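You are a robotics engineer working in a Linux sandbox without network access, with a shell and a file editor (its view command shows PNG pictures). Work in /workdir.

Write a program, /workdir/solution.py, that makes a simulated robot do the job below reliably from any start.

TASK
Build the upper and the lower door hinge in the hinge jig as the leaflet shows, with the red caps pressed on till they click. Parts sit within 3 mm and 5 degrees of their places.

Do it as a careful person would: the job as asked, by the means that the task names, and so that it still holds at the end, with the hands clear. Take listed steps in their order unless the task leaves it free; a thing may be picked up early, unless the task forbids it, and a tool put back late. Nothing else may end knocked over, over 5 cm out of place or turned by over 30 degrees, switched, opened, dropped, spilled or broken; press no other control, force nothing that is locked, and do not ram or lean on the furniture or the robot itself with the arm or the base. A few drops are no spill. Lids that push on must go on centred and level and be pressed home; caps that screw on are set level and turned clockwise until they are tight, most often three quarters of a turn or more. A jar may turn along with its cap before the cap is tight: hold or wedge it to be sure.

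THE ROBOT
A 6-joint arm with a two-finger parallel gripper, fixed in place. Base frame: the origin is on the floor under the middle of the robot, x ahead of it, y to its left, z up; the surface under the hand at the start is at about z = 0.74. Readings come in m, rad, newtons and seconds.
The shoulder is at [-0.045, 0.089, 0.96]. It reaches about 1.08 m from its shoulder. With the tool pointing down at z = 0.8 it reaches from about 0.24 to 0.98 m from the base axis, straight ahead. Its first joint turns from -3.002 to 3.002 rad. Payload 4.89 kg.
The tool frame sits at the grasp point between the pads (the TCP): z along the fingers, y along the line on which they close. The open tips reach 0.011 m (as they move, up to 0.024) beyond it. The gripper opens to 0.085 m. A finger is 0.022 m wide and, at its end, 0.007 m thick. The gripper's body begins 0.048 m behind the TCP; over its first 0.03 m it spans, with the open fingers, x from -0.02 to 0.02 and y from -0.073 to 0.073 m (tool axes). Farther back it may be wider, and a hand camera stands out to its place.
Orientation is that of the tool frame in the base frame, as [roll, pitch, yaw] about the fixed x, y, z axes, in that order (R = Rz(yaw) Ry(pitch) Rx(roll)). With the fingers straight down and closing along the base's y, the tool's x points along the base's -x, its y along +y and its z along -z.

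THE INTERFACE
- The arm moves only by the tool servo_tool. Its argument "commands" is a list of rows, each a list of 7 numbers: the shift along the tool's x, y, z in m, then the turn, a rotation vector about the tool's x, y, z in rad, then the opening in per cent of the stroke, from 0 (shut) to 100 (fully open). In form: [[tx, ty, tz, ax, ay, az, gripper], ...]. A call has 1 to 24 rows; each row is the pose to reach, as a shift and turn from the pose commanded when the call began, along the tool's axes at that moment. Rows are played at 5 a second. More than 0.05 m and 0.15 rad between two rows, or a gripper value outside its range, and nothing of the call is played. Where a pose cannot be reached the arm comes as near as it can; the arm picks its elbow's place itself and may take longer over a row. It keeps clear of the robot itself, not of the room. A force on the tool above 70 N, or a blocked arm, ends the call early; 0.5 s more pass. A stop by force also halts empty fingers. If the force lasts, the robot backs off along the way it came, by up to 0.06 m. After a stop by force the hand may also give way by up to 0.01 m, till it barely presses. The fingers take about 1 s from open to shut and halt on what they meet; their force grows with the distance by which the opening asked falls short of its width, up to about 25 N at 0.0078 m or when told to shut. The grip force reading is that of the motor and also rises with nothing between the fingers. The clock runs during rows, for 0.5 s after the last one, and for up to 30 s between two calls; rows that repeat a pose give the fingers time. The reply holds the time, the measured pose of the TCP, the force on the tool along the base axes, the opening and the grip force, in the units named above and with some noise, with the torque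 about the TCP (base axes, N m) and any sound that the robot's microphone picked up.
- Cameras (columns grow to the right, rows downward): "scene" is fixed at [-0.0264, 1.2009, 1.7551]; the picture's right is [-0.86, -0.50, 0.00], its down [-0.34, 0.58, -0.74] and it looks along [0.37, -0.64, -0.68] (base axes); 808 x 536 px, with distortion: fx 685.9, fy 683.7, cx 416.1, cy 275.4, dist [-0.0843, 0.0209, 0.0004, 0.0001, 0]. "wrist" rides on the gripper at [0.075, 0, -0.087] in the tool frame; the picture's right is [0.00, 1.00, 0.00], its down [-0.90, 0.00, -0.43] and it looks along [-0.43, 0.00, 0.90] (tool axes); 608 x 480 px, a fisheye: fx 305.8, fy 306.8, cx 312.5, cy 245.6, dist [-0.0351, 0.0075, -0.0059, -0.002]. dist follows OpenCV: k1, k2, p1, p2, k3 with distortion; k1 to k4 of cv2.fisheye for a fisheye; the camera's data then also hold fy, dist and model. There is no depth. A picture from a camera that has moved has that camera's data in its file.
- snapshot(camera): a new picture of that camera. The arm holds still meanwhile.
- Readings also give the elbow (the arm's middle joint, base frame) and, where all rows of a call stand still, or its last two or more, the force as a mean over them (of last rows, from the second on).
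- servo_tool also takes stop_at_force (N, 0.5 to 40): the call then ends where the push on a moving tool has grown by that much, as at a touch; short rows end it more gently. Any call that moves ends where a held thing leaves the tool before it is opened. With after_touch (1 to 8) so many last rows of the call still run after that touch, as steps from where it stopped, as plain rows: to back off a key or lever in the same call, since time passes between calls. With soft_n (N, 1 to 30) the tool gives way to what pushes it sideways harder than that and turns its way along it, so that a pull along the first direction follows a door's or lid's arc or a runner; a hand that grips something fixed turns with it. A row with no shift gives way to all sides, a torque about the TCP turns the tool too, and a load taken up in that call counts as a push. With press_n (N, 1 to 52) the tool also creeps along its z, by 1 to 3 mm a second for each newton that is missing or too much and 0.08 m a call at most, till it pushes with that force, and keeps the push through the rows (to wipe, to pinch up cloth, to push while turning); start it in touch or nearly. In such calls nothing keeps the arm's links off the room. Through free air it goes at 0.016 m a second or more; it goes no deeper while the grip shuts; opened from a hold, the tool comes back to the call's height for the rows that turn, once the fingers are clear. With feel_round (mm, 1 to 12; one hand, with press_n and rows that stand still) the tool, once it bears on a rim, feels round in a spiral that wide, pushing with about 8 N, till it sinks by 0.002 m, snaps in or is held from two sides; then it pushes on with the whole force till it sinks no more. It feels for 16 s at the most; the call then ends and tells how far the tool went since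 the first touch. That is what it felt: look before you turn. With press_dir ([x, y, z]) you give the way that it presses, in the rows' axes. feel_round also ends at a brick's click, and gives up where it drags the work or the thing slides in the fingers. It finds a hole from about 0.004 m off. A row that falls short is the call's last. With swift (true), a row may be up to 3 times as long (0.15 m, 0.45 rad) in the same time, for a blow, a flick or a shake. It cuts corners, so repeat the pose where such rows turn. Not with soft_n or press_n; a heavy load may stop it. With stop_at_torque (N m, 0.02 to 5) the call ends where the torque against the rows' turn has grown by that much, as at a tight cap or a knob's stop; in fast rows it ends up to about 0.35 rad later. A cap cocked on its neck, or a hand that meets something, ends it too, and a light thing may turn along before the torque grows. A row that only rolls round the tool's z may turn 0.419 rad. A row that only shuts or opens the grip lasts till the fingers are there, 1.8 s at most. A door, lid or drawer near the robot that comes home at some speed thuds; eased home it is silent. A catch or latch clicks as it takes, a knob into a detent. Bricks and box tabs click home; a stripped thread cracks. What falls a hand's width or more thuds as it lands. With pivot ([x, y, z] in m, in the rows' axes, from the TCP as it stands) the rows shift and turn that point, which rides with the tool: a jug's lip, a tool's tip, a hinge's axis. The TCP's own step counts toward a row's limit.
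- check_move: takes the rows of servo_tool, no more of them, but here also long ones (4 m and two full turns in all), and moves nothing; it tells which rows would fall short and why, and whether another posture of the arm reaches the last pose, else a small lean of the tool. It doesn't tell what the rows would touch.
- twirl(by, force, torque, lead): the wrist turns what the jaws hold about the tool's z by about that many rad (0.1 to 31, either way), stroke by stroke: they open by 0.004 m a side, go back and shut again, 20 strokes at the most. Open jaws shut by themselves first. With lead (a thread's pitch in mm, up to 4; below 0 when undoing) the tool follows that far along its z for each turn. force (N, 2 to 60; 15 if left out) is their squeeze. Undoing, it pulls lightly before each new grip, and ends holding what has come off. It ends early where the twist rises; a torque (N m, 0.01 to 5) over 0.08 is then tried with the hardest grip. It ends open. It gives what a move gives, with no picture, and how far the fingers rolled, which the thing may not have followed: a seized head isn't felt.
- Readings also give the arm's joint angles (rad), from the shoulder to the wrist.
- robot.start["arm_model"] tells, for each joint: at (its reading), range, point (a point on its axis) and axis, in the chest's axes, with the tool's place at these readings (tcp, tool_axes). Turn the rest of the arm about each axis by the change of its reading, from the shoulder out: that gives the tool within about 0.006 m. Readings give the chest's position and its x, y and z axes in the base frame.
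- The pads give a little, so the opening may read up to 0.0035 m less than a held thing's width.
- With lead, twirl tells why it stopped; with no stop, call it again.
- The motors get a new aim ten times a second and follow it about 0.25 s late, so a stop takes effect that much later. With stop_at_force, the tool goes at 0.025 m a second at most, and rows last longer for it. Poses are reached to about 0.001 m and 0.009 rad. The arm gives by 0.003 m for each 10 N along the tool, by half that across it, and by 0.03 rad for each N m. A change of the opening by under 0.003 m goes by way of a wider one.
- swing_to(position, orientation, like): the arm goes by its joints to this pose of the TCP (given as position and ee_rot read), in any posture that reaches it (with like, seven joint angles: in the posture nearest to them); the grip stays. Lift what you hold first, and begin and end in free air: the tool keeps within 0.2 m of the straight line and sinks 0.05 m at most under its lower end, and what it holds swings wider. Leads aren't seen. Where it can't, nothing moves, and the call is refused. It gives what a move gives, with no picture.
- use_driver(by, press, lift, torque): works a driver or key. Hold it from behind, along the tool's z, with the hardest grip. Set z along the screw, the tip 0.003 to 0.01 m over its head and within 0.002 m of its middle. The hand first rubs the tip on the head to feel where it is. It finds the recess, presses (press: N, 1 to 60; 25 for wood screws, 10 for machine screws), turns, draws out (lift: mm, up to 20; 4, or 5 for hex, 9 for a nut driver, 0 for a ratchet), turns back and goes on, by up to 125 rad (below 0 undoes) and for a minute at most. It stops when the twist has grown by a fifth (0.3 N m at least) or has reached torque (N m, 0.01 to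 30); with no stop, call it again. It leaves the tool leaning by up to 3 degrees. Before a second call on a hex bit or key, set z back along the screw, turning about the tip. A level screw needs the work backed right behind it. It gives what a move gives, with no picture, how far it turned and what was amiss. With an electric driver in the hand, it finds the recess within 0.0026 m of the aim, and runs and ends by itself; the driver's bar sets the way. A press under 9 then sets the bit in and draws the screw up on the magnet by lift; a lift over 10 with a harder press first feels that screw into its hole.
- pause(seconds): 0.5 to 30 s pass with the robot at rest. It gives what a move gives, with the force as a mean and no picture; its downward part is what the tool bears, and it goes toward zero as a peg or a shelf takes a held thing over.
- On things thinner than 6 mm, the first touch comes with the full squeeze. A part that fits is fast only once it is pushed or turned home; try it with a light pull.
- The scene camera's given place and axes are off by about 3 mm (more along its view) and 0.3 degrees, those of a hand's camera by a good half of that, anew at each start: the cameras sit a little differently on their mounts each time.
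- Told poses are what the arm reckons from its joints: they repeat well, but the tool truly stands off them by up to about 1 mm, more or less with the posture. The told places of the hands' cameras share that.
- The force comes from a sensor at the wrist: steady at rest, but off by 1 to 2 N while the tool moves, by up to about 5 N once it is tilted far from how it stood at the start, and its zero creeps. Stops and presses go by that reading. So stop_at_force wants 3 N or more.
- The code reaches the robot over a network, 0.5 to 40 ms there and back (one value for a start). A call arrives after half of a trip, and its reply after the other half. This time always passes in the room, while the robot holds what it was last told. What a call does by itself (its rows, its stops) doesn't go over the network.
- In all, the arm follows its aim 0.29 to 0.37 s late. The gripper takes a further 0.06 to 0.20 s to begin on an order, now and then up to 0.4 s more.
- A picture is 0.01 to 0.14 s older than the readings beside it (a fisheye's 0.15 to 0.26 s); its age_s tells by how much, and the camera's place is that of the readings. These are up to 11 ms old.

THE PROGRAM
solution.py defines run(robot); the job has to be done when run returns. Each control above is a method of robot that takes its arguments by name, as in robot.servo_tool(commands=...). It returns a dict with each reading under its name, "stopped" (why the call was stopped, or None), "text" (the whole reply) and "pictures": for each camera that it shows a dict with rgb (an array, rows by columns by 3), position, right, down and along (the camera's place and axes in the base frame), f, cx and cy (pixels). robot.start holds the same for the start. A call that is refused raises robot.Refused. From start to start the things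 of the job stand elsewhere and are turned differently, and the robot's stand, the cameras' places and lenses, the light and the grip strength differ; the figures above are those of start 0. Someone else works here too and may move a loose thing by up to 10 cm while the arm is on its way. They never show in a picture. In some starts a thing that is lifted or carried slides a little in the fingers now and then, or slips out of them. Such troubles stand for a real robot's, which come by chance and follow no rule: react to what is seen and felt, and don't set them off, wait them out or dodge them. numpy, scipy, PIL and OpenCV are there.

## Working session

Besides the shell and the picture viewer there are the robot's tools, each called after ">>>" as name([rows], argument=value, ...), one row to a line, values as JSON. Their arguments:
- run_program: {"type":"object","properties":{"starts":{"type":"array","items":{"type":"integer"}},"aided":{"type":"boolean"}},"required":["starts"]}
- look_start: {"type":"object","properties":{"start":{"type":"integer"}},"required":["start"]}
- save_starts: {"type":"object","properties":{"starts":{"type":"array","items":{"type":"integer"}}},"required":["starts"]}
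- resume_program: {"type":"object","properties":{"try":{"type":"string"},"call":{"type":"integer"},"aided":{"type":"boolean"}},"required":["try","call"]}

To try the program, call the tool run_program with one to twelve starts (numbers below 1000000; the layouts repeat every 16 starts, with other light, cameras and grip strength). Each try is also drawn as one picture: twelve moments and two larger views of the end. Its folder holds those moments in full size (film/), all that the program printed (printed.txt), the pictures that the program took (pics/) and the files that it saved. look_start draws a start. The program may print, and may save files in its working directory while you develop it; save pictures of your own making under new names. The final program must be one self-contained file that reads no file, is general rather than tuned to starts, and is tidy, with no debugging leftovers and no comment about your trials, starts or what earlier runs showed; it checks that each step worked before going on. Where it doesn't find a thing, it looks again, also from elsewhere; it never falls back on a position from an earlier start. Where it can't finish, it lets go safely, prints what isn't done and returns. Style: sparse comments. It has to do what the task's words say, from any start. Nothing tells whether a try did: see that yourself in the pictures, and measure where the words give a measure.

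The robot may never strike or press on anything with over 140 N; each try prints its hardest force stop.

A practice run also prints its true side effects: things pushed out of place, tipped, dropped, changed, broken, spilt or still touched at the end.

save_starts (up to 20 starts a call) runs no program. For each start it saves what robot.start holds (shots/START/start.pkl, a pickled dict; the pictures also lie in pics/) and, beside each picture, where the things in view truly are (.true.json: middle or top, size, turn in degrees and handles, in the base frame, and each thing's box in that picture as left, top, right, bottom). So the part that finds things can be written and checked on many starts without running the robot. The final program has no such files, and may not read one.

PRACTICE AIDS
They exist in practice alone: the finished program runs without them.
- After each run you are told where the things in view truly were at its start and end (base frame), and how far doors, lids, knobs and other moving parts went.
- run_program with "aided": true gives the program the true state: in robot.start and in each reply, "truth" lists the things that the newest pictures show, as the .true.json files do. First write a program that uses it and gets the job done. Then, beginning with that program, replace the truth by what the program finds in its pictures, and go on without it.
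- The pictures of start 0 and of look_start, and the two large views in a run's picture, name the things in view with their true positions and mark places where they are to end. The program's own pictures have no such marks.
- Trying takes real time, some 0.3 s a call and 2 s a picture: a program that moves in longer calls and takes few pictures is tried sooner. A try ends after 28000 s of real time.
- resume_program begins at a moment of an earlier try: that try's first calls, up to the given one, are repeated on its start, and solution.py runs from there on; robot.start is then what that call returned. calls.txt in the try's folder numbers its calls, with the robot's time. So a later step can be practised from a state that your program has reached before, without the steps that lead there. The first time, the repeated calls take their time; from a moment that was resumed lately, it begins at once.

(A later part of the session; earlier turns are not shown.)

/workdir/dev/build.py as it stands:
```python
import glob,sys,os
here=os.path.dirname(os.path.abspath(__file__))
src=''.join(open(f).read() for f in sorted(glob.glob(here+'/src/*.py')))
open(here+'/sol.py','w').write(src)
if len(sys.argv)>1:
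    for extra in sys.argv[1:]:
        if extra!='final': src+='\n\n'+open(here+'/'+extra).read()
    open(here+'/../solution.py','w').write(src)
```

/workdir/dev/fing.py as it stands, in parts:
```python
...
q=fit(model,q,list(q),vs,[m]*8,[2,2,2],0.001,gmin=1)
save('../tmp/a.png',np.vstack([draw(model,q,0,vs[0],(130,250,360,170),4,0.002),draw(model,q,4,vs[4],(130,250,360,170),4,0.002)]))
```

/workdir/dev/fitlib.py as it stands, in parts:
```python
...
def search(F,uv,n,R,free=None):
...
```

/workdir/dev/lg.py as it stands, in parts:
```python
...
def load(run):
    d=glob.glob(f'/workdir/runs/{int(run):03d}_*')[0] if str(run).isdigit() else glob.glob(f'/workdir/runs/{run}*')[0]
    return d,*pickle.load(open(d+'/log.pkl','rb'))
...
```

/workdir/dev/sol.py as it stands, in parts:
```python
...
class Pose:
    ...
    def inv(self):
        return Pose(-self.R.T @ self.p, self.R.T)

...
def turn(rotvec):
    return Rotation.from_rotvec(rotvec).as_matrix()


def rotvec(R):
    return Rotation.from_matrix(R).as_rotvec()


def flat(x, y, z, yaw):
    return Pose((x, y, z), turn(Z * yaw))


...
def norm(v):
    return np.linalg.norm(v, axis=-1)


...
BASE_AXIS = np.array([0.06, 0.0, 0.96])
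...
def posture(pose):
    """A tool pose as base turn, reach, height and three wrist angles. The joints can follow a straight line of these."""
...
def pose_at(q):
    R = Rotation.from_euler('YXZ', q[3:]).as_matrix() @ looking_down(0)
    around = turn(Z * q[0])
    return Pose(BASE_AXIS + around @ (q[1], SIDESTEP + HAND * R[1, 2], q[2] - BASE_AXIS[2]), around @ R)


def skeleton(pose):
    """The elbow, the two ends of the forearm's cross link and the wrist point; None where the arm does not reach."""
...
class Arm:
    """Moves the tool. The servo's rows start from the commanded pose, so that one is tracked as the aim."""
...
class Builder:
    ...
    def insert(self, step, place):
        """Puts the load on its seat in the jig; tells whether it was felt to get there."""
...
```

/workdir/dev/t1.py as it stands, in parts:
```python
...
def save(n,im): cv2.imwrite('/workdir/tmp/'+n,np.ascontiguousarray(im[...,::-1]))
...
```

```bash
cd /workdir/dev; cat > t44.py <<'E'
from t1 import *
import re,collections
import matplotlib; matplotlib.use('Agg'); import matplotlib.pyplot as plt
D=sum((pickle.load(open(f'../runs/018_start{s}/probe.pkl','rb')) for s in (112,113)),[])
print(collections.Counter(re.sub(r'[\d.]+','#',t.split('(')[-1].split(';')[0])[:70] for q,t in D))
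Q=np.array([q for q,t in D]); first=np.array([int(m[1]) if (m:=re.match(r'would fall short: row (\d+)',t)) else 0 for q,t in D])
last=np.array([bool(re.search(r'15 \(',t)) for q,t in D])
print(collections.Counter(first))
fig,ax=plt.subplots(2,3,figsize=(18,11))
col=np.where(first==0,'g',np.where(first<=9,'r','k'))
B=[]
for q in Q:
    T=pose_at(q); S=skeleton(T); e,j=S[0]-BASE_AXIS,S[1]-BASE_AXIS; bend=np.arccos(np.clip(e@(j-e)/.425/.392,-1,1)); lift=np.arctan2((turn(-Z*q[0])@e)[0],e[2]); B.append((bend,lift,lift+bend-q[3]))
B=np.array(B)
ax[0,0].scatter(Q[:,0],B[:,1],c=col,s=9); ax[0,0].set_title('base,lift')
m=(Q[:,0]>-1.5)
for a,(x,y,t) in zip(ax.flat[1:],((B[:,0],B[:,2],'bend,w1'),(B[:,2],Q[:,4],'w1,swing'),(Q[:,5],Q[:,4],'roll,swing'),(B[:,0],Q[:,4],'bend,swing'),(Q[:,0],B[:,0],'base,bend'))): a.scatter(x[m],y[m],c=col[m],s=9); a.set_title(t)
plt.tight_layout(); plt.savefig('../tmp/a.png',dpi=70)
E
python t44.py
```

```text
Traceback (most recent call last):
  File "/workdir/dev/t44.py", line 3, in <module>
    import matplotlib; matplotlib.use('Agg'); import matplotlib.pyplot as plt
    ^^^^^^^^^^^^^^^^^
ModuleNotFoundError: No module named 'matplotlib'
```

View /workdir/tmp/a.png

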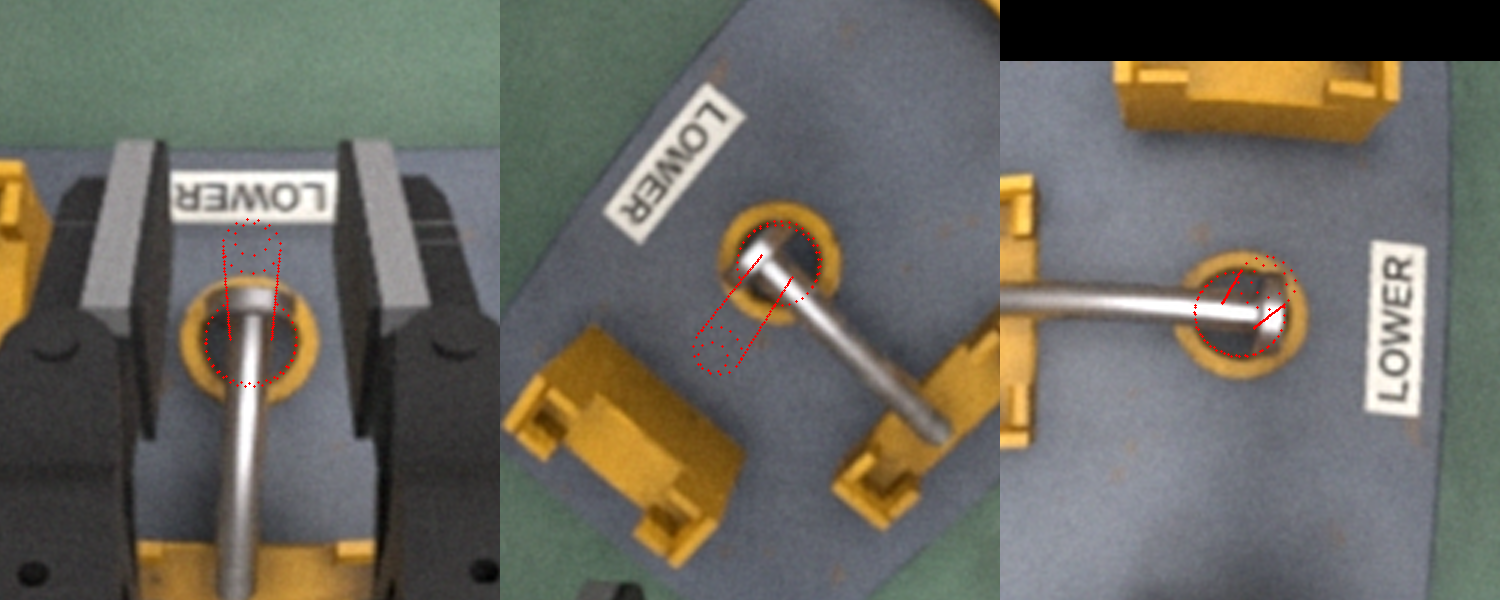

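```bash
cd /workdir/dev; cat > t44.py <<'E'
from t1 import *
import re,collections
D=sum((pickle.load(open(f'../runs/018_start{s}/probe.pkl','rb')) for s in (112,113)),[])
print(collections.Counter(re.sub(r'[\d.]+','#',t.split('(')[-1].split(';')[0])[:70] for q,t in D))
Q=np.array([q for q,t in D]); first=np.array([int(m[1]) if (m:=re.match(r'would fall short: row (\d+)',t)) else 0 for q,t in D])
print(collections.Counter(first.tolist()))
B=[];J=[]
for q in Q:
    T=pose_at(q); S=skeleton(T); e,j=S[0]-BASE_AXIS,S[1]-BASE_AXIS; bend=np.arccos(np.clip(e@(j-e)/.425/.392,-1,1)); lift=np.arctan2((turn(-Z*q[0])@e)[0],e[2]); B.append((bend,lift,lift+bend-q[3])); J.append(S)
B=np.array(B); J=np.array(J)
def plot(x,y,m,t):
    im=np.full((420,520,3),255,np.uint8); f=lambda v,n:(20+(v-v.min())/np.ptp(v)*(n-40)).astype(int)
    for u,v,k in zip(f(x,520)[m],420-f(y,420)[m],first[m]): cv2.circle(im,(int(u),int(v)),2+(k>0),(0,160,0) if k==0 else (255,0,0) if k<=9 else (0,0,0),-1)
    cv2.putText(im,f'{t} x {x.min():.2f}..{x.max():.2f} y {y.min():.2f}..{y.max():.2f}',(5,14),0,.5,(0,0,255)); return im
al=np.ones(len(Q),bool); m=Q[:,0]>-1.6
P=[plot(Q[:,0],B[:,1],al,'base,lift'),plot(J[:,1,0],J[:,1,1],al,'j0 xy'),plot(B[:,0],B[:,2],m,'bend,w1'),plot(B[:,2],Q[:,4],m,'w1,swing'),plot(Q[:,5],Q[:,4],m,'roll,swing'),plot(B[:,0],Q[:,4],m,'bend,swing')]
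save('a.png',np.vstack([np.hstack(P[:3]),np.hstack(P[3:])]))
E
python t44.py
```

```text
Counter({'every row is in reach': 991, "row #: the arm would meet the robot's body": 224, '# is at the shoulder)': 185})
Counter({0: 991, 8: 117, 9: 112, 7: 64, 6: 41, 5: 37, 14: 16, 15: 16, 13: 3, 10: 2, 11: 1})
```

View /workdir/tmp/a.png

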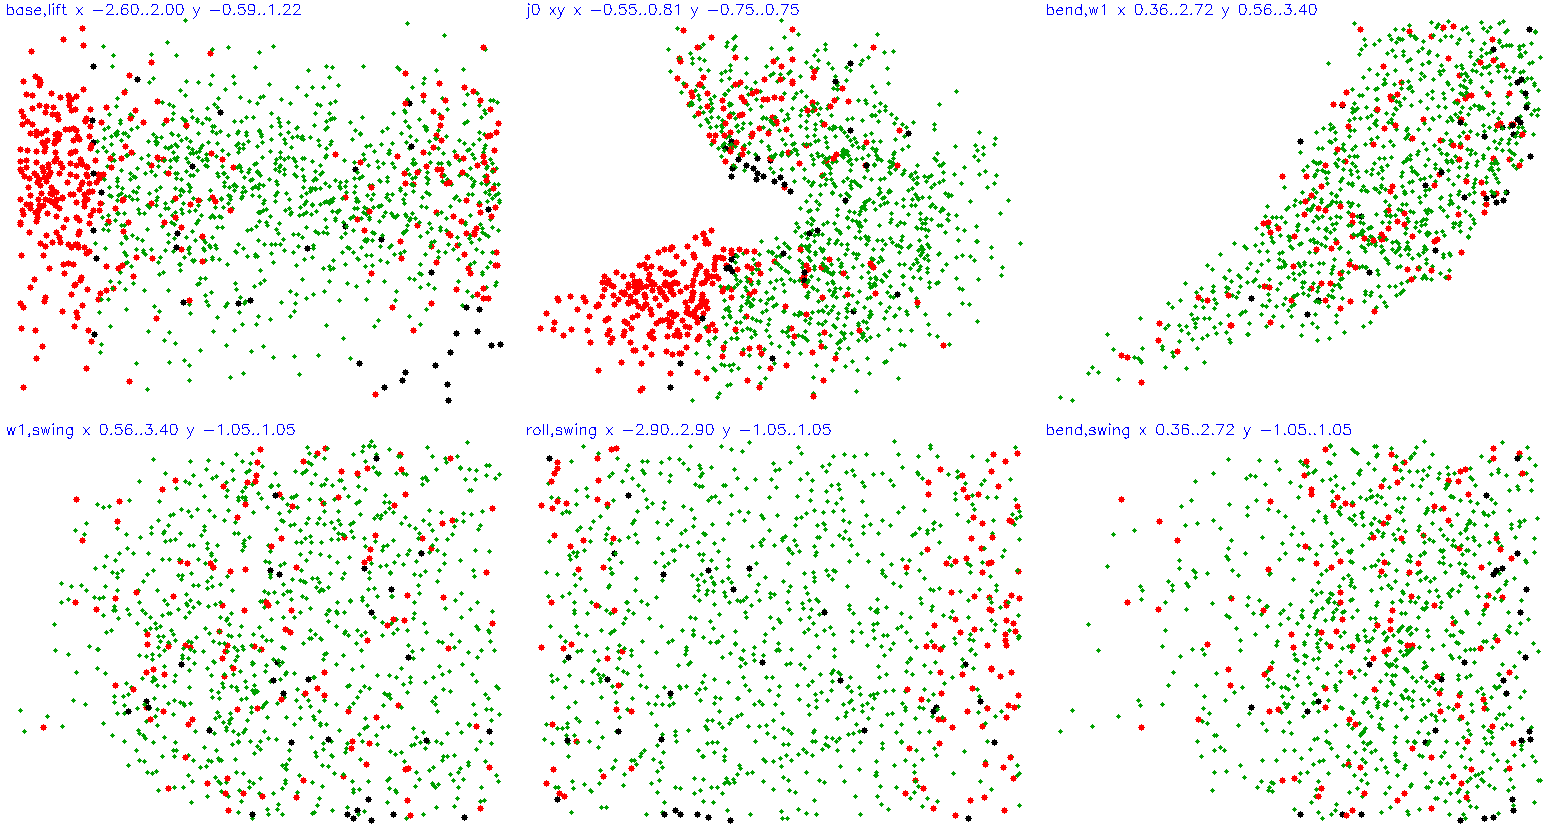

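```bash
cd /workdir/dev; cat >> t44.py <<'E'
body=np.array(["body" in t for q,t in D]); ok=first==0
print([t[:260] for q,t in D if 'at the shoulder' in t][:2])
print('near wall: base,lift,bend,swing,j0 xyz,result')
for i in np.argsort(Q[:,0]):
    if -1.99<Q[i,0]<-1.84 and (ok[i] or body[i]): print(f'{Q[i,0]:.3f} {B[i,1]:.2f} {B[i,0]:.2f} {Q[i,4]:.2f}',first[i],end=' | ')
print('\nothers: base lift bend w1 swing roll first j0')
for i in np.argsort(Q[:,0]):
    if Q[i,0]>=-1.84 and body[i]: print(f'{Q[i,0]:.2f} {B[i,1]:.2f} {B[i,0]:.2f} {B[i,2]:.2f} {Q[i,4]:.2f} {Q[i,5]:.2f}',first[i],J[i,0].round(2),J[i,1].round(2),J[i,3].round(2),pose_at(Q[i]).p.round(2))
E
python t44.py | tail -n +3 | cut -c1-1500
```

```text
['would fall short: row 6, 7, 8, 9, 10, 11, 12, 13, 14, 15 (row 6: joint 6 at its end (1 is at the shoulder); short by 0.053 m and 1.501 rad; no clear posture reaches the last pose from here; it does with the tool turned by [-0.14, -0.401, 0.297] rad about the b', 'would fall short: row 9, 10, 11, 12, 13, 14, 15 (row 9: joint 6 at its end (1 is at the shoulder); short by 0.044 m and 1.676 rad; another posture of the arm reaches the last pose)']
near wall: base,lift,bend,swing,j0 xyz,result
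-1.985 0.36 1.92 0.79 9 | -1.982 0.14 2.12 -0.13 9 | -1.978 0.39 1.52 0.33 9 | -1.965 0.52 2.17 0.86 9 | -1.963 0.11 2.30 0.28 9 | -1.960 0.75 1.43 -0.41 9 | -1.959 -0.44 2.49 -0.23 9 | -1.956 0.36 2.08 -0.70 9 | -1.954 0.52 1.97 -0.31 9 | -1.951 0.48 2.10 0.23 9 | -1.939 -0.26 2.58 -0.14 9 | -1.937 0.44 1.94 -0.66 9 | -1.936 0.67 1.75 0.80 9 | -1.931 0.12 2.03 -0.72 9 | -1.930 0.41 2.12 0.20 9 | -1.928 0.25 2.42 -0.54 9 | -1.921 0.80 1.02 0.70 9 | -1.920 0.29 1.76 0.43 9 | -1.915 -0.31 2.29 0.11 9 | -1.912 0.63 1.55 0.31 9 | -1.906 0.40 2.00 1.05 9 | -1.904 0.74 1.30 -0.62 10 | -1.899 0.49 1.97 0.26 11 | -1.898 1.00 0.85 -0.08 10 | -1.897 0.64 2.68 -1.03 14 | -1.894 0.22 2.53 0.47 15 | -1.881 -0.28 2.47 0.61 14 | -1.879 0.15 2.31 0.66 0 | -1.867 0.08 2.53 0.77 15 | -1.861 0.60 1.89 -0.08 0 | -1.852 0.64 1.50 -0.88 0 | 
others: base lift bend w1 swing roll first j0
-1.82 0.40 2.54 2.72 -1.01 -0.89 15 [ 0.02 -0.16  1.35] [ 0.   -0.24  0.97] [ 0.11 -0.36  0.95] [-0.09 -0.29  0.82]
-1.48 0.94 1.54 2.50 -1.01 -1.40 15 [ 0.09 -0.34  1.21] [ 0.11 -0.58  0.9 ] [ 0.26 -0.67  0.9 ] [ 0.05 -0.69  0.78]
-1.09 0.21 2.33 2.64 -1.05 -0.60 15 [ 0.1  -0.08  1.38] [ 0.2  -0.28  1.05] [ 0.37 -0.3   1.06] [ 0.19 -0.41  0.94]
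-0.95 0.52 1.84 1.94 -1.01 -1.00 15 [ 0.18 -0.17  1.33] [ 0.34 -0.4   1.05] [ 0.51 -0.39  1.01] [ 0.31 -0.47  0.89]
-0.68 0.78 1.75 2.77 -1.01 -1.20 15 [ 0.29 -0.19  1.26] [ 0.47 -0.33  0.94] [ 0.63 -0.29  0.97] [ 0.52 -0.47  0.84]
0.16 0.13 2.45 2.53 -1.03 2.28 15 [0.12 0.01 1.38] [0.32 0.04 1.05] [0.4  0.19 1.04] [ 0.43 -0.02  0.92]
0.65 -0.42 2.67 2.39 -0.60 -1.44 15 [-0.08 -0.1   1.35] [0.17 0.08 1.1 ] [0.16 0.25 1.11] [0.27 0.15 0.92]
0.89 -0.53 2.55 2.12 -0.34 -1.32 14 [-0.07 -0.17  1.33] [0.15 0.11 1.16] [0.11 0.27 1.16] [0.18 0.23 0.94]
1.06 -0.49 2.49 2.09 0.31 -1.41 14 [-0.04 -0.18  1.33] [0.14 0.14 1.17] [0.07 0.29 1.18] [0.01 0.34 0.95]
1.09 -0.46 2.65 2.75 0.23 -0.56 14 [-0.03 -0.17  1.34] [0.12 0.12 1.11] [0.04 0.25 1.17] [0.05 0.39 0.97]
1.34 0.02 2.59 2.55 -0.99 -1.27 15 [0.06 0.01 1.38] [0.11 0.2  1.05] [0.   0.33 1.04] [0.2  0.28 0.91]
1.38 -0.43 2.62 2.64 0.10 0.54 14 [ 0.03 -0.17  1.35] [0.09 0.14 1.12] [-0.03  0.25  1.16] [-0.03  0.36  0.94]
1.49 -0.52 2.50 2.05 0.33 -0.87 14 [ 0.04 -0.21  1.33] [0.07 0.15 1.17] [-0.05  0.26  1.18] [-0.13  0.28  0.95]
1.50 -0.59 2.54 2.06 -0.27 0.73 13 [ 0.04 -0.24  1.31] [0.07 0.13 1.17] [-0.06  0.23  1.18] [0.01 0.26 0.95]
1.52 -0.36 2.35 2.08 -0.17 -0.21 14 [ 0.05 -0.15  1.36] [0.07 0.21 1.2 ] [-0.06  0.31  1.21] [-0.02  0.33  0.97]
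1.58 -0.27 2.61 2.94 0.43 -2.00 14 [ 0.06 -0.11  1.37] [0.06 0.17 1.1 ] [-0.08  0.25  1.15] [-0.18  0.37  0.97]
1.68 -0.15 2.61 2.67 0.95 -2.78 15 [ 0.07 -0.06  1.38] [0.04 0.18 1.08] [-0.1   0.27  1.1 ] [-0.3   0.27  0.96]
1.79 -0.26 2.46 2.07 0.74 -1.83 14 [ 0.08 -0.11  1.37] [0.02 0.2  1.14] [-0.14  0.27  1.13] [-0.29  0.22  0.95]
1.80 -0.16 2.21 1.69 -0.55 1.02 15 [ 0.08 -0.06  1.38] [-0.    0.27  1.2 ] [-0.16  0.33  1.16] [-0.02  0.29  0.97]
1.88 0.32 2.49 3.18 -1.03 -0.87 15 [0.02 0.13 1.36] [-0.02  0.25  0.99] [-0.18  0.3   1.03] [0.01 0.4  0.91]
1.91 -0.33 2.54 2.60 0.35 -0.37 13 [ 0.11 -0.13  1.36] [0.   0.17 1.13] [-0.16  0.21  1.17] [-0.26  0.26  0.96]
2.00 -0.32 2.65 2.86 -0.15 -2.55 13 [ 0.12 -0.12  1.36] [-0.    0.14  1.09] [-0.16  0.16  1.15] [-0.18  0.29  0.94]
```

```bash
cd /workdir/dev; cat > /tmp/q.py <<'E'
import sys; sys.path.insert(0,'/workdir/dev')
from lg import *
A=[]
for run in sorted(glob.glob('/workdir/runs/0[01]*')):
    if int(run.split('/')[-1][:3]) not in (9,10,15,16,17): continue
    d,log,views,start=load(run.split('/')[-1])
    A+=[r['joint angles']+[int(run.split('start')[-1])] for n,k,r in log if n=='servo_tool']
A=np.array(A); print(len(A))
for i,n in enumerate('base lift - bend w1 w2 roll'.split()): print(n,np.percentile(A[:,i],(0,.1,1,50,99,99.9,100)).round(2))
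print(np.unique(A[A[:,0]<-1.8][:,[0,7]].round(2),axis=0).tolist())
print(A[(A[:,0]>.5)&(A[:,1]<-.1)][:,[0,1,7]].round(2).tolist()[:30])
E
python /tmp/q.py; cat t10.py
```

```text
9783
base [-1.95 -1.94 -1.68  0.13  0.94  1.21  1.28]
lift [-0.34 -0.24 -0.08  0.5   1.23  1.35  1.39]
- [0. 0. 0. 0. 0. 0. 0.]
bend [0.19 0.28 0.41 1.77 2.51 2.67 2.69]
w1 [0.88 0.99 1.33 2.22 3.27 3.38 3.45]
w2 [0.66 0.72 0.86 1.57 2.34 2.5  2.56]
roll [-2.98 -2.93 -2.78  0.06  2.64  2.96  2.98]
[[-1.95, 113.0], [-1.94, 113.0], [-1.93, 81.0], [-1.93, 97.0], [-1.93, 113.0], [-1.92, 113.0], [-1.91, 113.0], [-1.9, 113.0], [-1.89, 81.0], [-1.89, 97.0], [-1.89, 113.0], [-1.87, 113.0], [-1.86, 97.0], [-1.82, 81.0], [-1.82, 97.0], [-1.82, 113.0]]
[[0.53, -0.33, 85.0]]
from t1 import *
from t8 import truth_pose
import json,time,sys,glob
def world_of(s):
    d=pickle.load(open(f'../shots/{s}/start.pkl','rb')); sv=View(d['pictures']['scene'])
    J,q=find_jig([sv])
    if s==8: J=J@flat(0.065,0.035,0,np.pi)
    W=World(J); W.board,_=find_board([sv],J); W.leaflet,_=find_leaflet([sv],J)
    T=[]
    for c in ('scene','wrist'):
        for x in json.load(open(f'../shots/{s}/pics/000_{c}.true.json'))['things']:
            if not any(x['centre']==y['centre'] for y in T): T.append(x)
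    for x in T:
        k,P=truth_pose(x)
        if x['name']=='peg board': W.board=flat(*x['centre'][:2],.74,np.radians(x['yaw']))
        if k is None: continue
        rest=RESTS[k][{0:0,180:1}.get(x['tilt'],1)]
        P=flat(*x['centre'][:2],max(.74,x['foot_top_z'][0]),np.radians(x['yaw']-90*(x['tilt']==95)))@lie(k,rest)
        W.loose.append(Part(k,rest,P))
    return W,tool_of(d)
def lean(t): return round(np.degrees(np.arccos(np.clip(-t.R[2,2],-1,1))))
if __name__=='__main__':
  for s in map(int,sys.argv[1:] or range(16)):
    W,tool=world_of(s); out=[]; t0=time.time()
    for name,goal,ledge in goals(W.jig):
        c=sorted([p for p in W.loose if p.kind==goal.kind],key=lambda p:p.rest!=goal.rest)
        if not c: out.append(name[:6]+':none'); W.built.append(goal); continue
        p=c[0]
        for k in range(3):
            pl=plan_transfer(W,p,goal,ledge)
            if pl is None: out.append(f'{name}:NOPLAN'); break
            W.loose.remove(p)
            load=Part(p.kind,p.rest,pl.grasp.tool.inv())
            r=route(W,pl.pick.tool.raised(.03),pl.place.tool.raised(.085),pl.grasp.width,load)
            if pl.cost>1 or not pl.into_jig or r is None or s==0: out.append(f"{p.kind}{'' if pl.into_jig else '>spot'} c{pl.cost:.1f} w{pl.grasp.width*1e3:.0f} l{lean(pl.pick.tool)}/{lean(pl.place.tool)} o{(pl.pick.opening-pl.grasp.width)*1e3:.0f} {'NOROUTE' if r is None else len(r)}")
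            if pl.into_jig: break
            p=pl.place.part; W.loose.append(p)
        W.built.append(goal)
    print(s,round(time.time()-t0,1),' | '.join(out))
```

```bash
cd /workdir/dev; cat > probe.py <<'E'
import pickle
def run(robot):
    arm=Arm(robot); rng=np.random.default_rng(1); out=[]; q0=posture(arm.pose)
    while len(out)<500:
        q=rng.uniform([-1.5,0.28,0.77,-.9,-.9,-1.5],[-1.5,1.0,0.98,.9,.9,2.9]); q[3:5]*=rng.choice([0,.5,1]); T=pose_at(q)
        if skeleton(T) is None or T.R[2,2]>-0.48: continue
        qs=[q0+t*(q-q0) for t in (.25,.5,.75,1)]+[q+(b+1.5,0,0,0,0,0) for b in -1.76-.025*np.arange(20)]
        rows=[[*map(float,s.p),*map(float,rotvec(s.R)),100] for s in (arm.pose.inv()@pose_at(x) for x in qs)]
        try: t=robot.check_move(commands=rows)['text']
        except robot.Refused as e: t='REFUSED '+str(e)
        out.append((q,t))
    pickle.dump(out,open('probe.pkl','wb'))
E
python build.py probe.py
```

```text
(no output)
```

>>> run_program(starts=[113], aided=true)

```text
start 113: the program ran to its end; ended at 4 s after 500 calls; force stops 0; side effects: none; picture: runs/019_start113/film.png
truly, at the start (base frame, m): hinge pin middle [0.611, -0.406, 0.777], turned 45.0 degrees; short hinge bracket middle [0.174, -1.015, 0.76], turned -2.0 degrees; short hinge leaf middle [0.143, -0.593, 0.758], turned 139.0 degrees; flanged bush middle [0.346, -0.38, 0.748], turned -24.0 degrees; flanged bush middle [0.434, -0.492, 0.758], turned -135.0 degrees; nylon washer middle [0.554, -0.465, 0.761], turned -135.0 degrees; hinge pin middle [0.501, -0.703, 0.777], turned -67.0 degrees; long hinge bracket middle [-0.057, -0.938, 0.76], turned 24.0 degrees; long hinge leaf middle [0.055, -0.801, 0.758], turned 2.0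 degrees; flanged bush middle [0.411, -0.804, 0.748], turned 96.0 degrees; flanged bush middle [0.397, -0.529, 0.758], turned -135.0 degrees; nylon washer middle [0.517, -0.501, 0.761], turned -135.0 degrees; red locking cap middle [0.694, -0.571, 0.748], turned 129.0 degrees; red locking cap middle [0.5, -0.312, 0.748], turned -18.0 degrees; peg board middle [0.499, -0.52, 0.753], turned -135.0 degrees
truly, at the end (base frame, m): hinge pin middle [0.611, -0.406, 0.777], turned 45.0 degrees; short hinge bracket middle [0.174, -1.015, 0.76], turned -2.0 degrees; short hinge leaf middle [0.143, -0.593, 0.758], turned 139.0 degrees; flanged bush middle [0.346, -0.38, 0.748], turned -24.0 degrees; flanged bush middle [0.434, -0.492, 0.758], turned -135.0 degrees; nylon washer middle [0.554, -0.465, 0.761], turned -135.0 degrees; hinge pin middle [0.501, -0.703, 0.777], turned -67.0 degrees; long hinge bracket middle [-0.057, -0.938, 0.76], turned 24.0 degrees; long hinge leaf middle [0.055, -0.801, 0.758], turned 2.0 degrees; flanged bush middle [0.411, -0.804, 0.748], turned 96.0 degrees; flanged bush middle [0.397, -0.529, 0.758], turned -135.0 degrees; nylon washer middle [0.517, -0.501, 0.761], turned -135.0 degrees; red locking cap middle [0.694, -0.571, 0.748], turned 129.0 degrees; red locking cap middle [0.5, -0.312, 0.748], turned -18.0 degrees; peg board middle [0.499, -0.52, 0.753], turned -135.0 degrees
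```

```bash
cd /workdir/dev; cat > t45.py <<'E'
from t1 import *
import re,collections
D=pickle.load(open('../runs/019_start113/probe.pkl','rb'))
print(collections.Counter(re.sub(r'[\d.]+','#',t.split('(')[-1].split(';')[0])[:70] for q,t in D))
R=[]
for q,t in D:
    m=re.match(r'would fall short: row (\d+)',t); k=int(m[1]) if m else 25
    if k<5 or (m and 'body' not in t): continue
    q=q.copy(); S=skeleton(pose_at(q))-BASE_AXIS; b=-1.76-.025*(k-5.5); S=S@turn(Z*(b-q[0])).T; q[0]=b
    R.append((b,norm(S[1,:2]),*(S[1]+BASE_AXIS),q[3],q[4],np.arctan2(norm(S[0,:2]),S[0,2])))
R=np.array(R); 
def plot(x,y,c,t):
    im=np.full((450,520,3),255,np.uint8); f=lambda v,n:(20+(v-v.min())/np.ptp(v)*(n-40)).astype(int)
    for u,v,k in zip(f(x,520),450-f(y,450),f(c,275)-20): cv2.circle(im,(int(u),int(v)),3,(int(k),0,255-int(k)),-1)
    cv2.putText(im,f'{t} x {x.min():.2f}..{x.max():.2f} y {y.min():.2f}..{y.max():.2f}',(5,14),0,.5,(0,0,255)); return im
save('a.png',np.hstack([plot(R[:,1],R[:,0],R[:,4],'r(j0),limit; z'),plot(R[:,2],R[:,3],R[:,4],'j0 xy; z'),plot(R[:,7],R[:,0],R[:,6],'lift,limit; swing')]))
E
python t45.py
```

```text
Counter({"row #: the arm would meet the robot's body": 375, 'every row is in reach': 94, '# is at the shoulder)': 31})
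```

View /workdir/tmp/a.png

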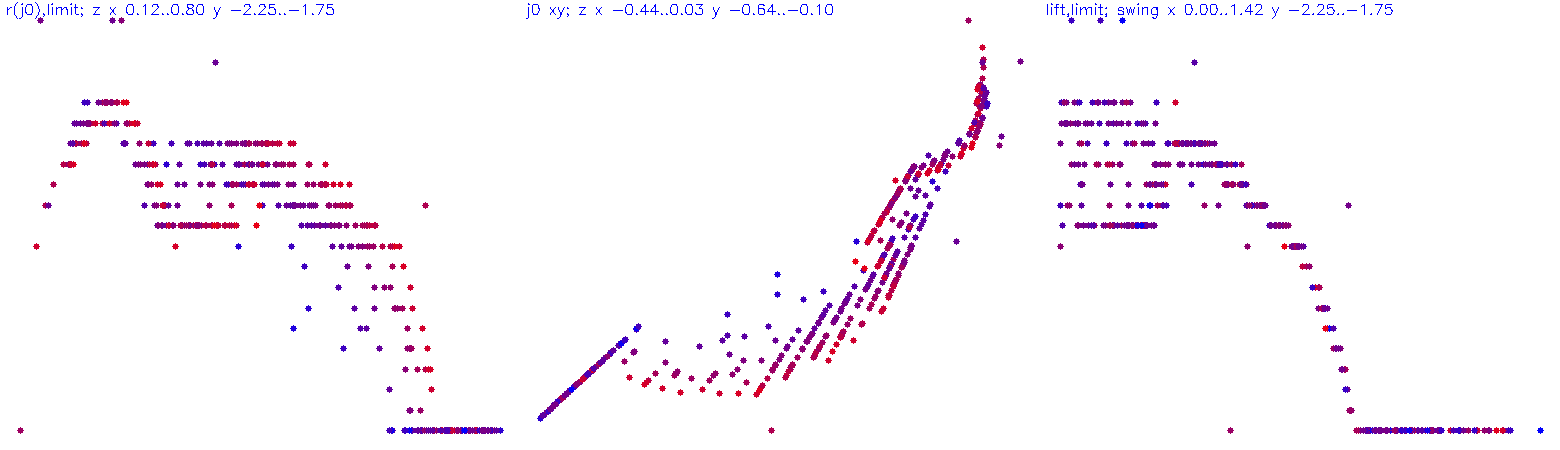

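```bash
cd /workdir/dev; wc -l src/*; cat src/b_hand.py
```

```text
   221 src/a_shapes.py
   146 src/b_hand.py
   128 src/c_view.py
   104 src/d_fixtures.py
   137 src/e_fit.py
   323 src/f_parts.py
   349 src/g_plan.py
   535 src/h_job.py
  1943 total


# ---------------------------------------------------------------- the hand and the arm

STROKE = 85 * MM
LEAN_OF_CAMERA = np.arcsin(0.431)
MOUNT = Pose((0.075, 0, -0.087), turn(-Y * LEAN_OF_CAMERA) @ turn(Z * np.pi / 2))
BASE_AXIS = np.array([0.06, 0.0, 0.96])
UPPER_ARM, FOREARM, SIDESTEP, WRIST, HAND = 0.425, 0.392, 0.134, 0.1, 0.242


def tip_reach(gap):
    return 10.9 * MM + np.sqrt(0.0575 ** 2 - (gap / 2 - 5.65 * MM) ** 2) - 0.044


def pads(gap):
    tip, half = tip_reach(gap) / MM, gap / 2 / MM
    return Shape(*(Box(-11, 11, s * half, s * (half + 6.7), tip - 37.5, tip) for s in (-1, 1)))


def hand_links(gap):
    """The gripper as bars in the tool's y-z plane: two ends, half thickness, half width (mm)."""
    tip, half = tip_reach(gap) / MM, gap / 2 / MM
    knuckle = np.array([half + 7.55, tip - 44.5])
    swing = np.arctan2(37, 44) - np.arcsin((knuckle[0] - 13.2) / 57.5)
    crank = np.array([30.6, -83.6]) + 31.7 * np.array([np.cos(swing - 0.12), np.sin(swing - 0.12)])
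    heel = knuckle + (18, -6.5)
    bars = [((half + 3.35, tip - 37.5), (half + 3.35, tip), 3.35, 11),
            ((half + 9, tip - 37.5), (half + 9, tip - 9), 4, 8),
            (knuckle + (0, 6), heel + (4, 2), 8, 8),
            ((13.2, -77.6), knuckle + 6 * (knuckle - (13.2, -77.6)) / 57.5, 6.5, 19.5),
            (crank - (0, 6), heel + 6 * (heel - crank) / norm(heel - crank), 6.5, 14),
            ((30.6, -83.6), crank, 9, 14),
            ((28, -140), (28, -74), 13, 31)]
    links = [(np.array(a) * (s, 1), np.array(b) * (s, 1), t, w) for s in (-1, 1) for a, b, t, w in bars]
    return links + [(np.array([0, -140.0]), np.array([0, -65.0]), 16, 37.5)]


def bar_points(link, spacing):
    a, b, thick, wide = link
    along = (b - a) / norm(b - a)
    counts = [int(length / spacing) + 2 for length in (2 * wide, norm(b - a), 2 * thick)]
    t = np.stack(np.meshgrid(*(np.linspace(0, 1, n) for n in counts)), -1).reshape(-1, 3)
    t = t[((t == 0) | (t == 1)).any(1)]
    yz = a + t[:, 1:2] * (b - a) + (2 * t[:, 2:] - 1) * thick * np.array([along[1], -along[0]])
    return np.column_stack([(2 * t[:, 0] - 1) * wide, yz]) * MM


def looking_down(yaw, lean=0.0):
    return turn(Z * yaw) @ np.diag([-1.0, 1, -1]) @ turn(Y * lean)


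def posture(pose):
    """A tool pose as base turn, reach, height and three wrist angles. The joints can follow a straight line of these."""
    wrist = pose.p - HAND * pose.R[:, 2] - BASE_AXIS
    base = np.arctan2(wrist[1], wrist[0]) - np.arcsin(min(1, SIDESTEP / norm(wrist[:2])))
    back = turn(-Z * base)
    angles = Rotation.from_matrix(back @ pose.R @ looking_down(0)).as_euler('YXZ')
    return np.array([base, (back @ (pose.p - BASE_AXIS))[0], pose.p[2], *angles])


def pose_at(q):
    R = Rotation.from_euler('YXZ', q[3:]).as_matrix() @ looking_down(0)
    around = turn(Z * q[0])
    return Pose(BASE_AXIS + around @ (q[1], SIDESTEP + HAND * R[1, 2], q[2] - BASE_AXIS[2]), around @ R)


def skeleton(pose):
    """The elbow, the two ends of the forearm's cross link and the wrist point; None where the arm does not reach."""
    base, _, _, pitch, swing, roll = posture(pose)
    around = turn(Z * base)
    wrist = around.T @ (pose.p - HAND * pose.R[:, 2] - BASE_AXIS)
    joint = wrist - WRIST * np.array([np.cos(pitch), 0, -np.sin(pitch)])
    bend = np.arccos(np.clip((joint[0] ** 2 + joint[2] ** 2 - UPPER_ARM ** 2 - FOREARM ** 2) / (2 * UPPER_ARM * FOREARM), -1, 1))
    lift = np.arctan2(joint[0], joint[2]) - np.arctan2(FOREARM * np.sin(bend), UPPER_ARM + FOREARM * np.cos(bend))
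    if not (0.25 < bend < 2.72 and abs(base) < 2.9 and abs(roll) < 2.98 and abs(swing) < 1.15 and joint[0] > 0.12
            and -0.6 < lift + bend - pitch < 3.4 and norm((pose.p - BASE_AXIS)[:2]) > 0.24):
        return None
    elbow = UPPER_ARM * np.array([np.sin(lift), 0, np.cos(lift)])
    return np.array([elbow, joint * (1, 0, 1), joint, wrist]) @ around.T + BASE_AXIS


def spaced(start, end, step, angle, curved):
    """Poses from start to end, at most a step and an angle apart; curved ones swing round the base."""
    if curved:
        a, b = posture(start), posture(end)
        at = lambda t: pose_at(a + t * (b - a))
    else:
        twist = rotvec(end.R @ start.R.T)
        at = lambda t: Pose(start.p + t * (end.p - start.p), turn(t * twist) @ start.R)
    probes = [at(t) for t in np.linspace(0, 1, 7)]
    need = max(max(norm(b.p - a.p) / step, norm(rotvec(b.R @ a.R.T)) / angle) for a, b in zip(probes, probes[1:]))
    return [at(t) for t in np.linspace(0, 1, int(6 * need) + 2)[1:]]


class Arm:
    """Moves the tool. The servo's rows start from the commanded pose, so that one is tracked as the aim."""

    def __init__(self, robot):
        self.robot, self.clicked = robot, False
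        self.read(robot.start)
        self.aim, self.opening = self.pose, min(self.gap, STROKE)

    def read(self, reply):
        self.pose = Pose(reply['position'], Rotation.from_euler('xyz', reply['ee_rot']).as_matrix())
        self.gap, self.stopped, self.text = reply['finger_gap'], reply['stopped'], reply['text']
        self.force = np.array(reply.get('mean force', reply['force']), float)
        self.clicked |= any(line.startswith('heard') and ('snap' in line or 'click' in line) for line in self.text.splitlines())

    def follow(self, poses, opening=None, rest=1, **options):
        """Plays the poses; tells whether nothing stopped the arm."""
        self.opening = self.opening if opening is None else float(np.clip(opening, 0, STROKE))
        poses = list(poses) + [poses[-1]] * rest
        while poses:
            count = len(poses) if len(poses) <= 21 else min(21, len(poses) - rest - 2)
            batch, poses = poses[:count], poses[count:]
            steps = [self.aim.inv() @ pose for pose in batch]
            rows = [[*map(float, s.p), *map(float, rotvec(s.R)), 100 * self.opening / STROKE] for s in steps]
            self.read(self.robot.servo_tool(commands=rows, **options))
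            start, self.aim = self.aim, batch[-1]
            if self.stopped or 'press_n' in options:
                way = self.aim.p - start.p
                self.aim = Pose(start.p + way * (way @ (self.pose.p - start.p)) / (way @ way + 1e-12), self.aim.R)
            error = np.r_[self.pose.p - self.aim.p, rotvec(self.pose.R @ self.aim.R.T)]
            if 'press_n' in options or norm(error[:3]) > 3 * MM + 0.5 * MM * norm(self.force) or norm(error[3:]) > 0.03:
                self.aim = self.pose
            elif not (poses or options or self.stopped) and norm(self.force) < 3:
                self.aim = nudged(self.aim, error / 2)
            if self.stopped:
                return False
        return True

    def move(self, target, opening=None, step=0.04, **options):
        return self.follow(spaced(self.aim, target, step, 0.13, False), opening, **options)

    def shift(self, by, opening=None, **options):
        return self.move(self.aim.moved(by), opening, **options)

    def grip(self, opening):
        return self.follow([self.aim], opening, rest=2)

    def settle(self, target, point, tolerance):
        """Takes up what is left between where a point of the tool is and where it should be."""
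        if norm(self.pose(point) - target(point)) > tolerance:
            self.aim = self.pose
            self.move(target)
```

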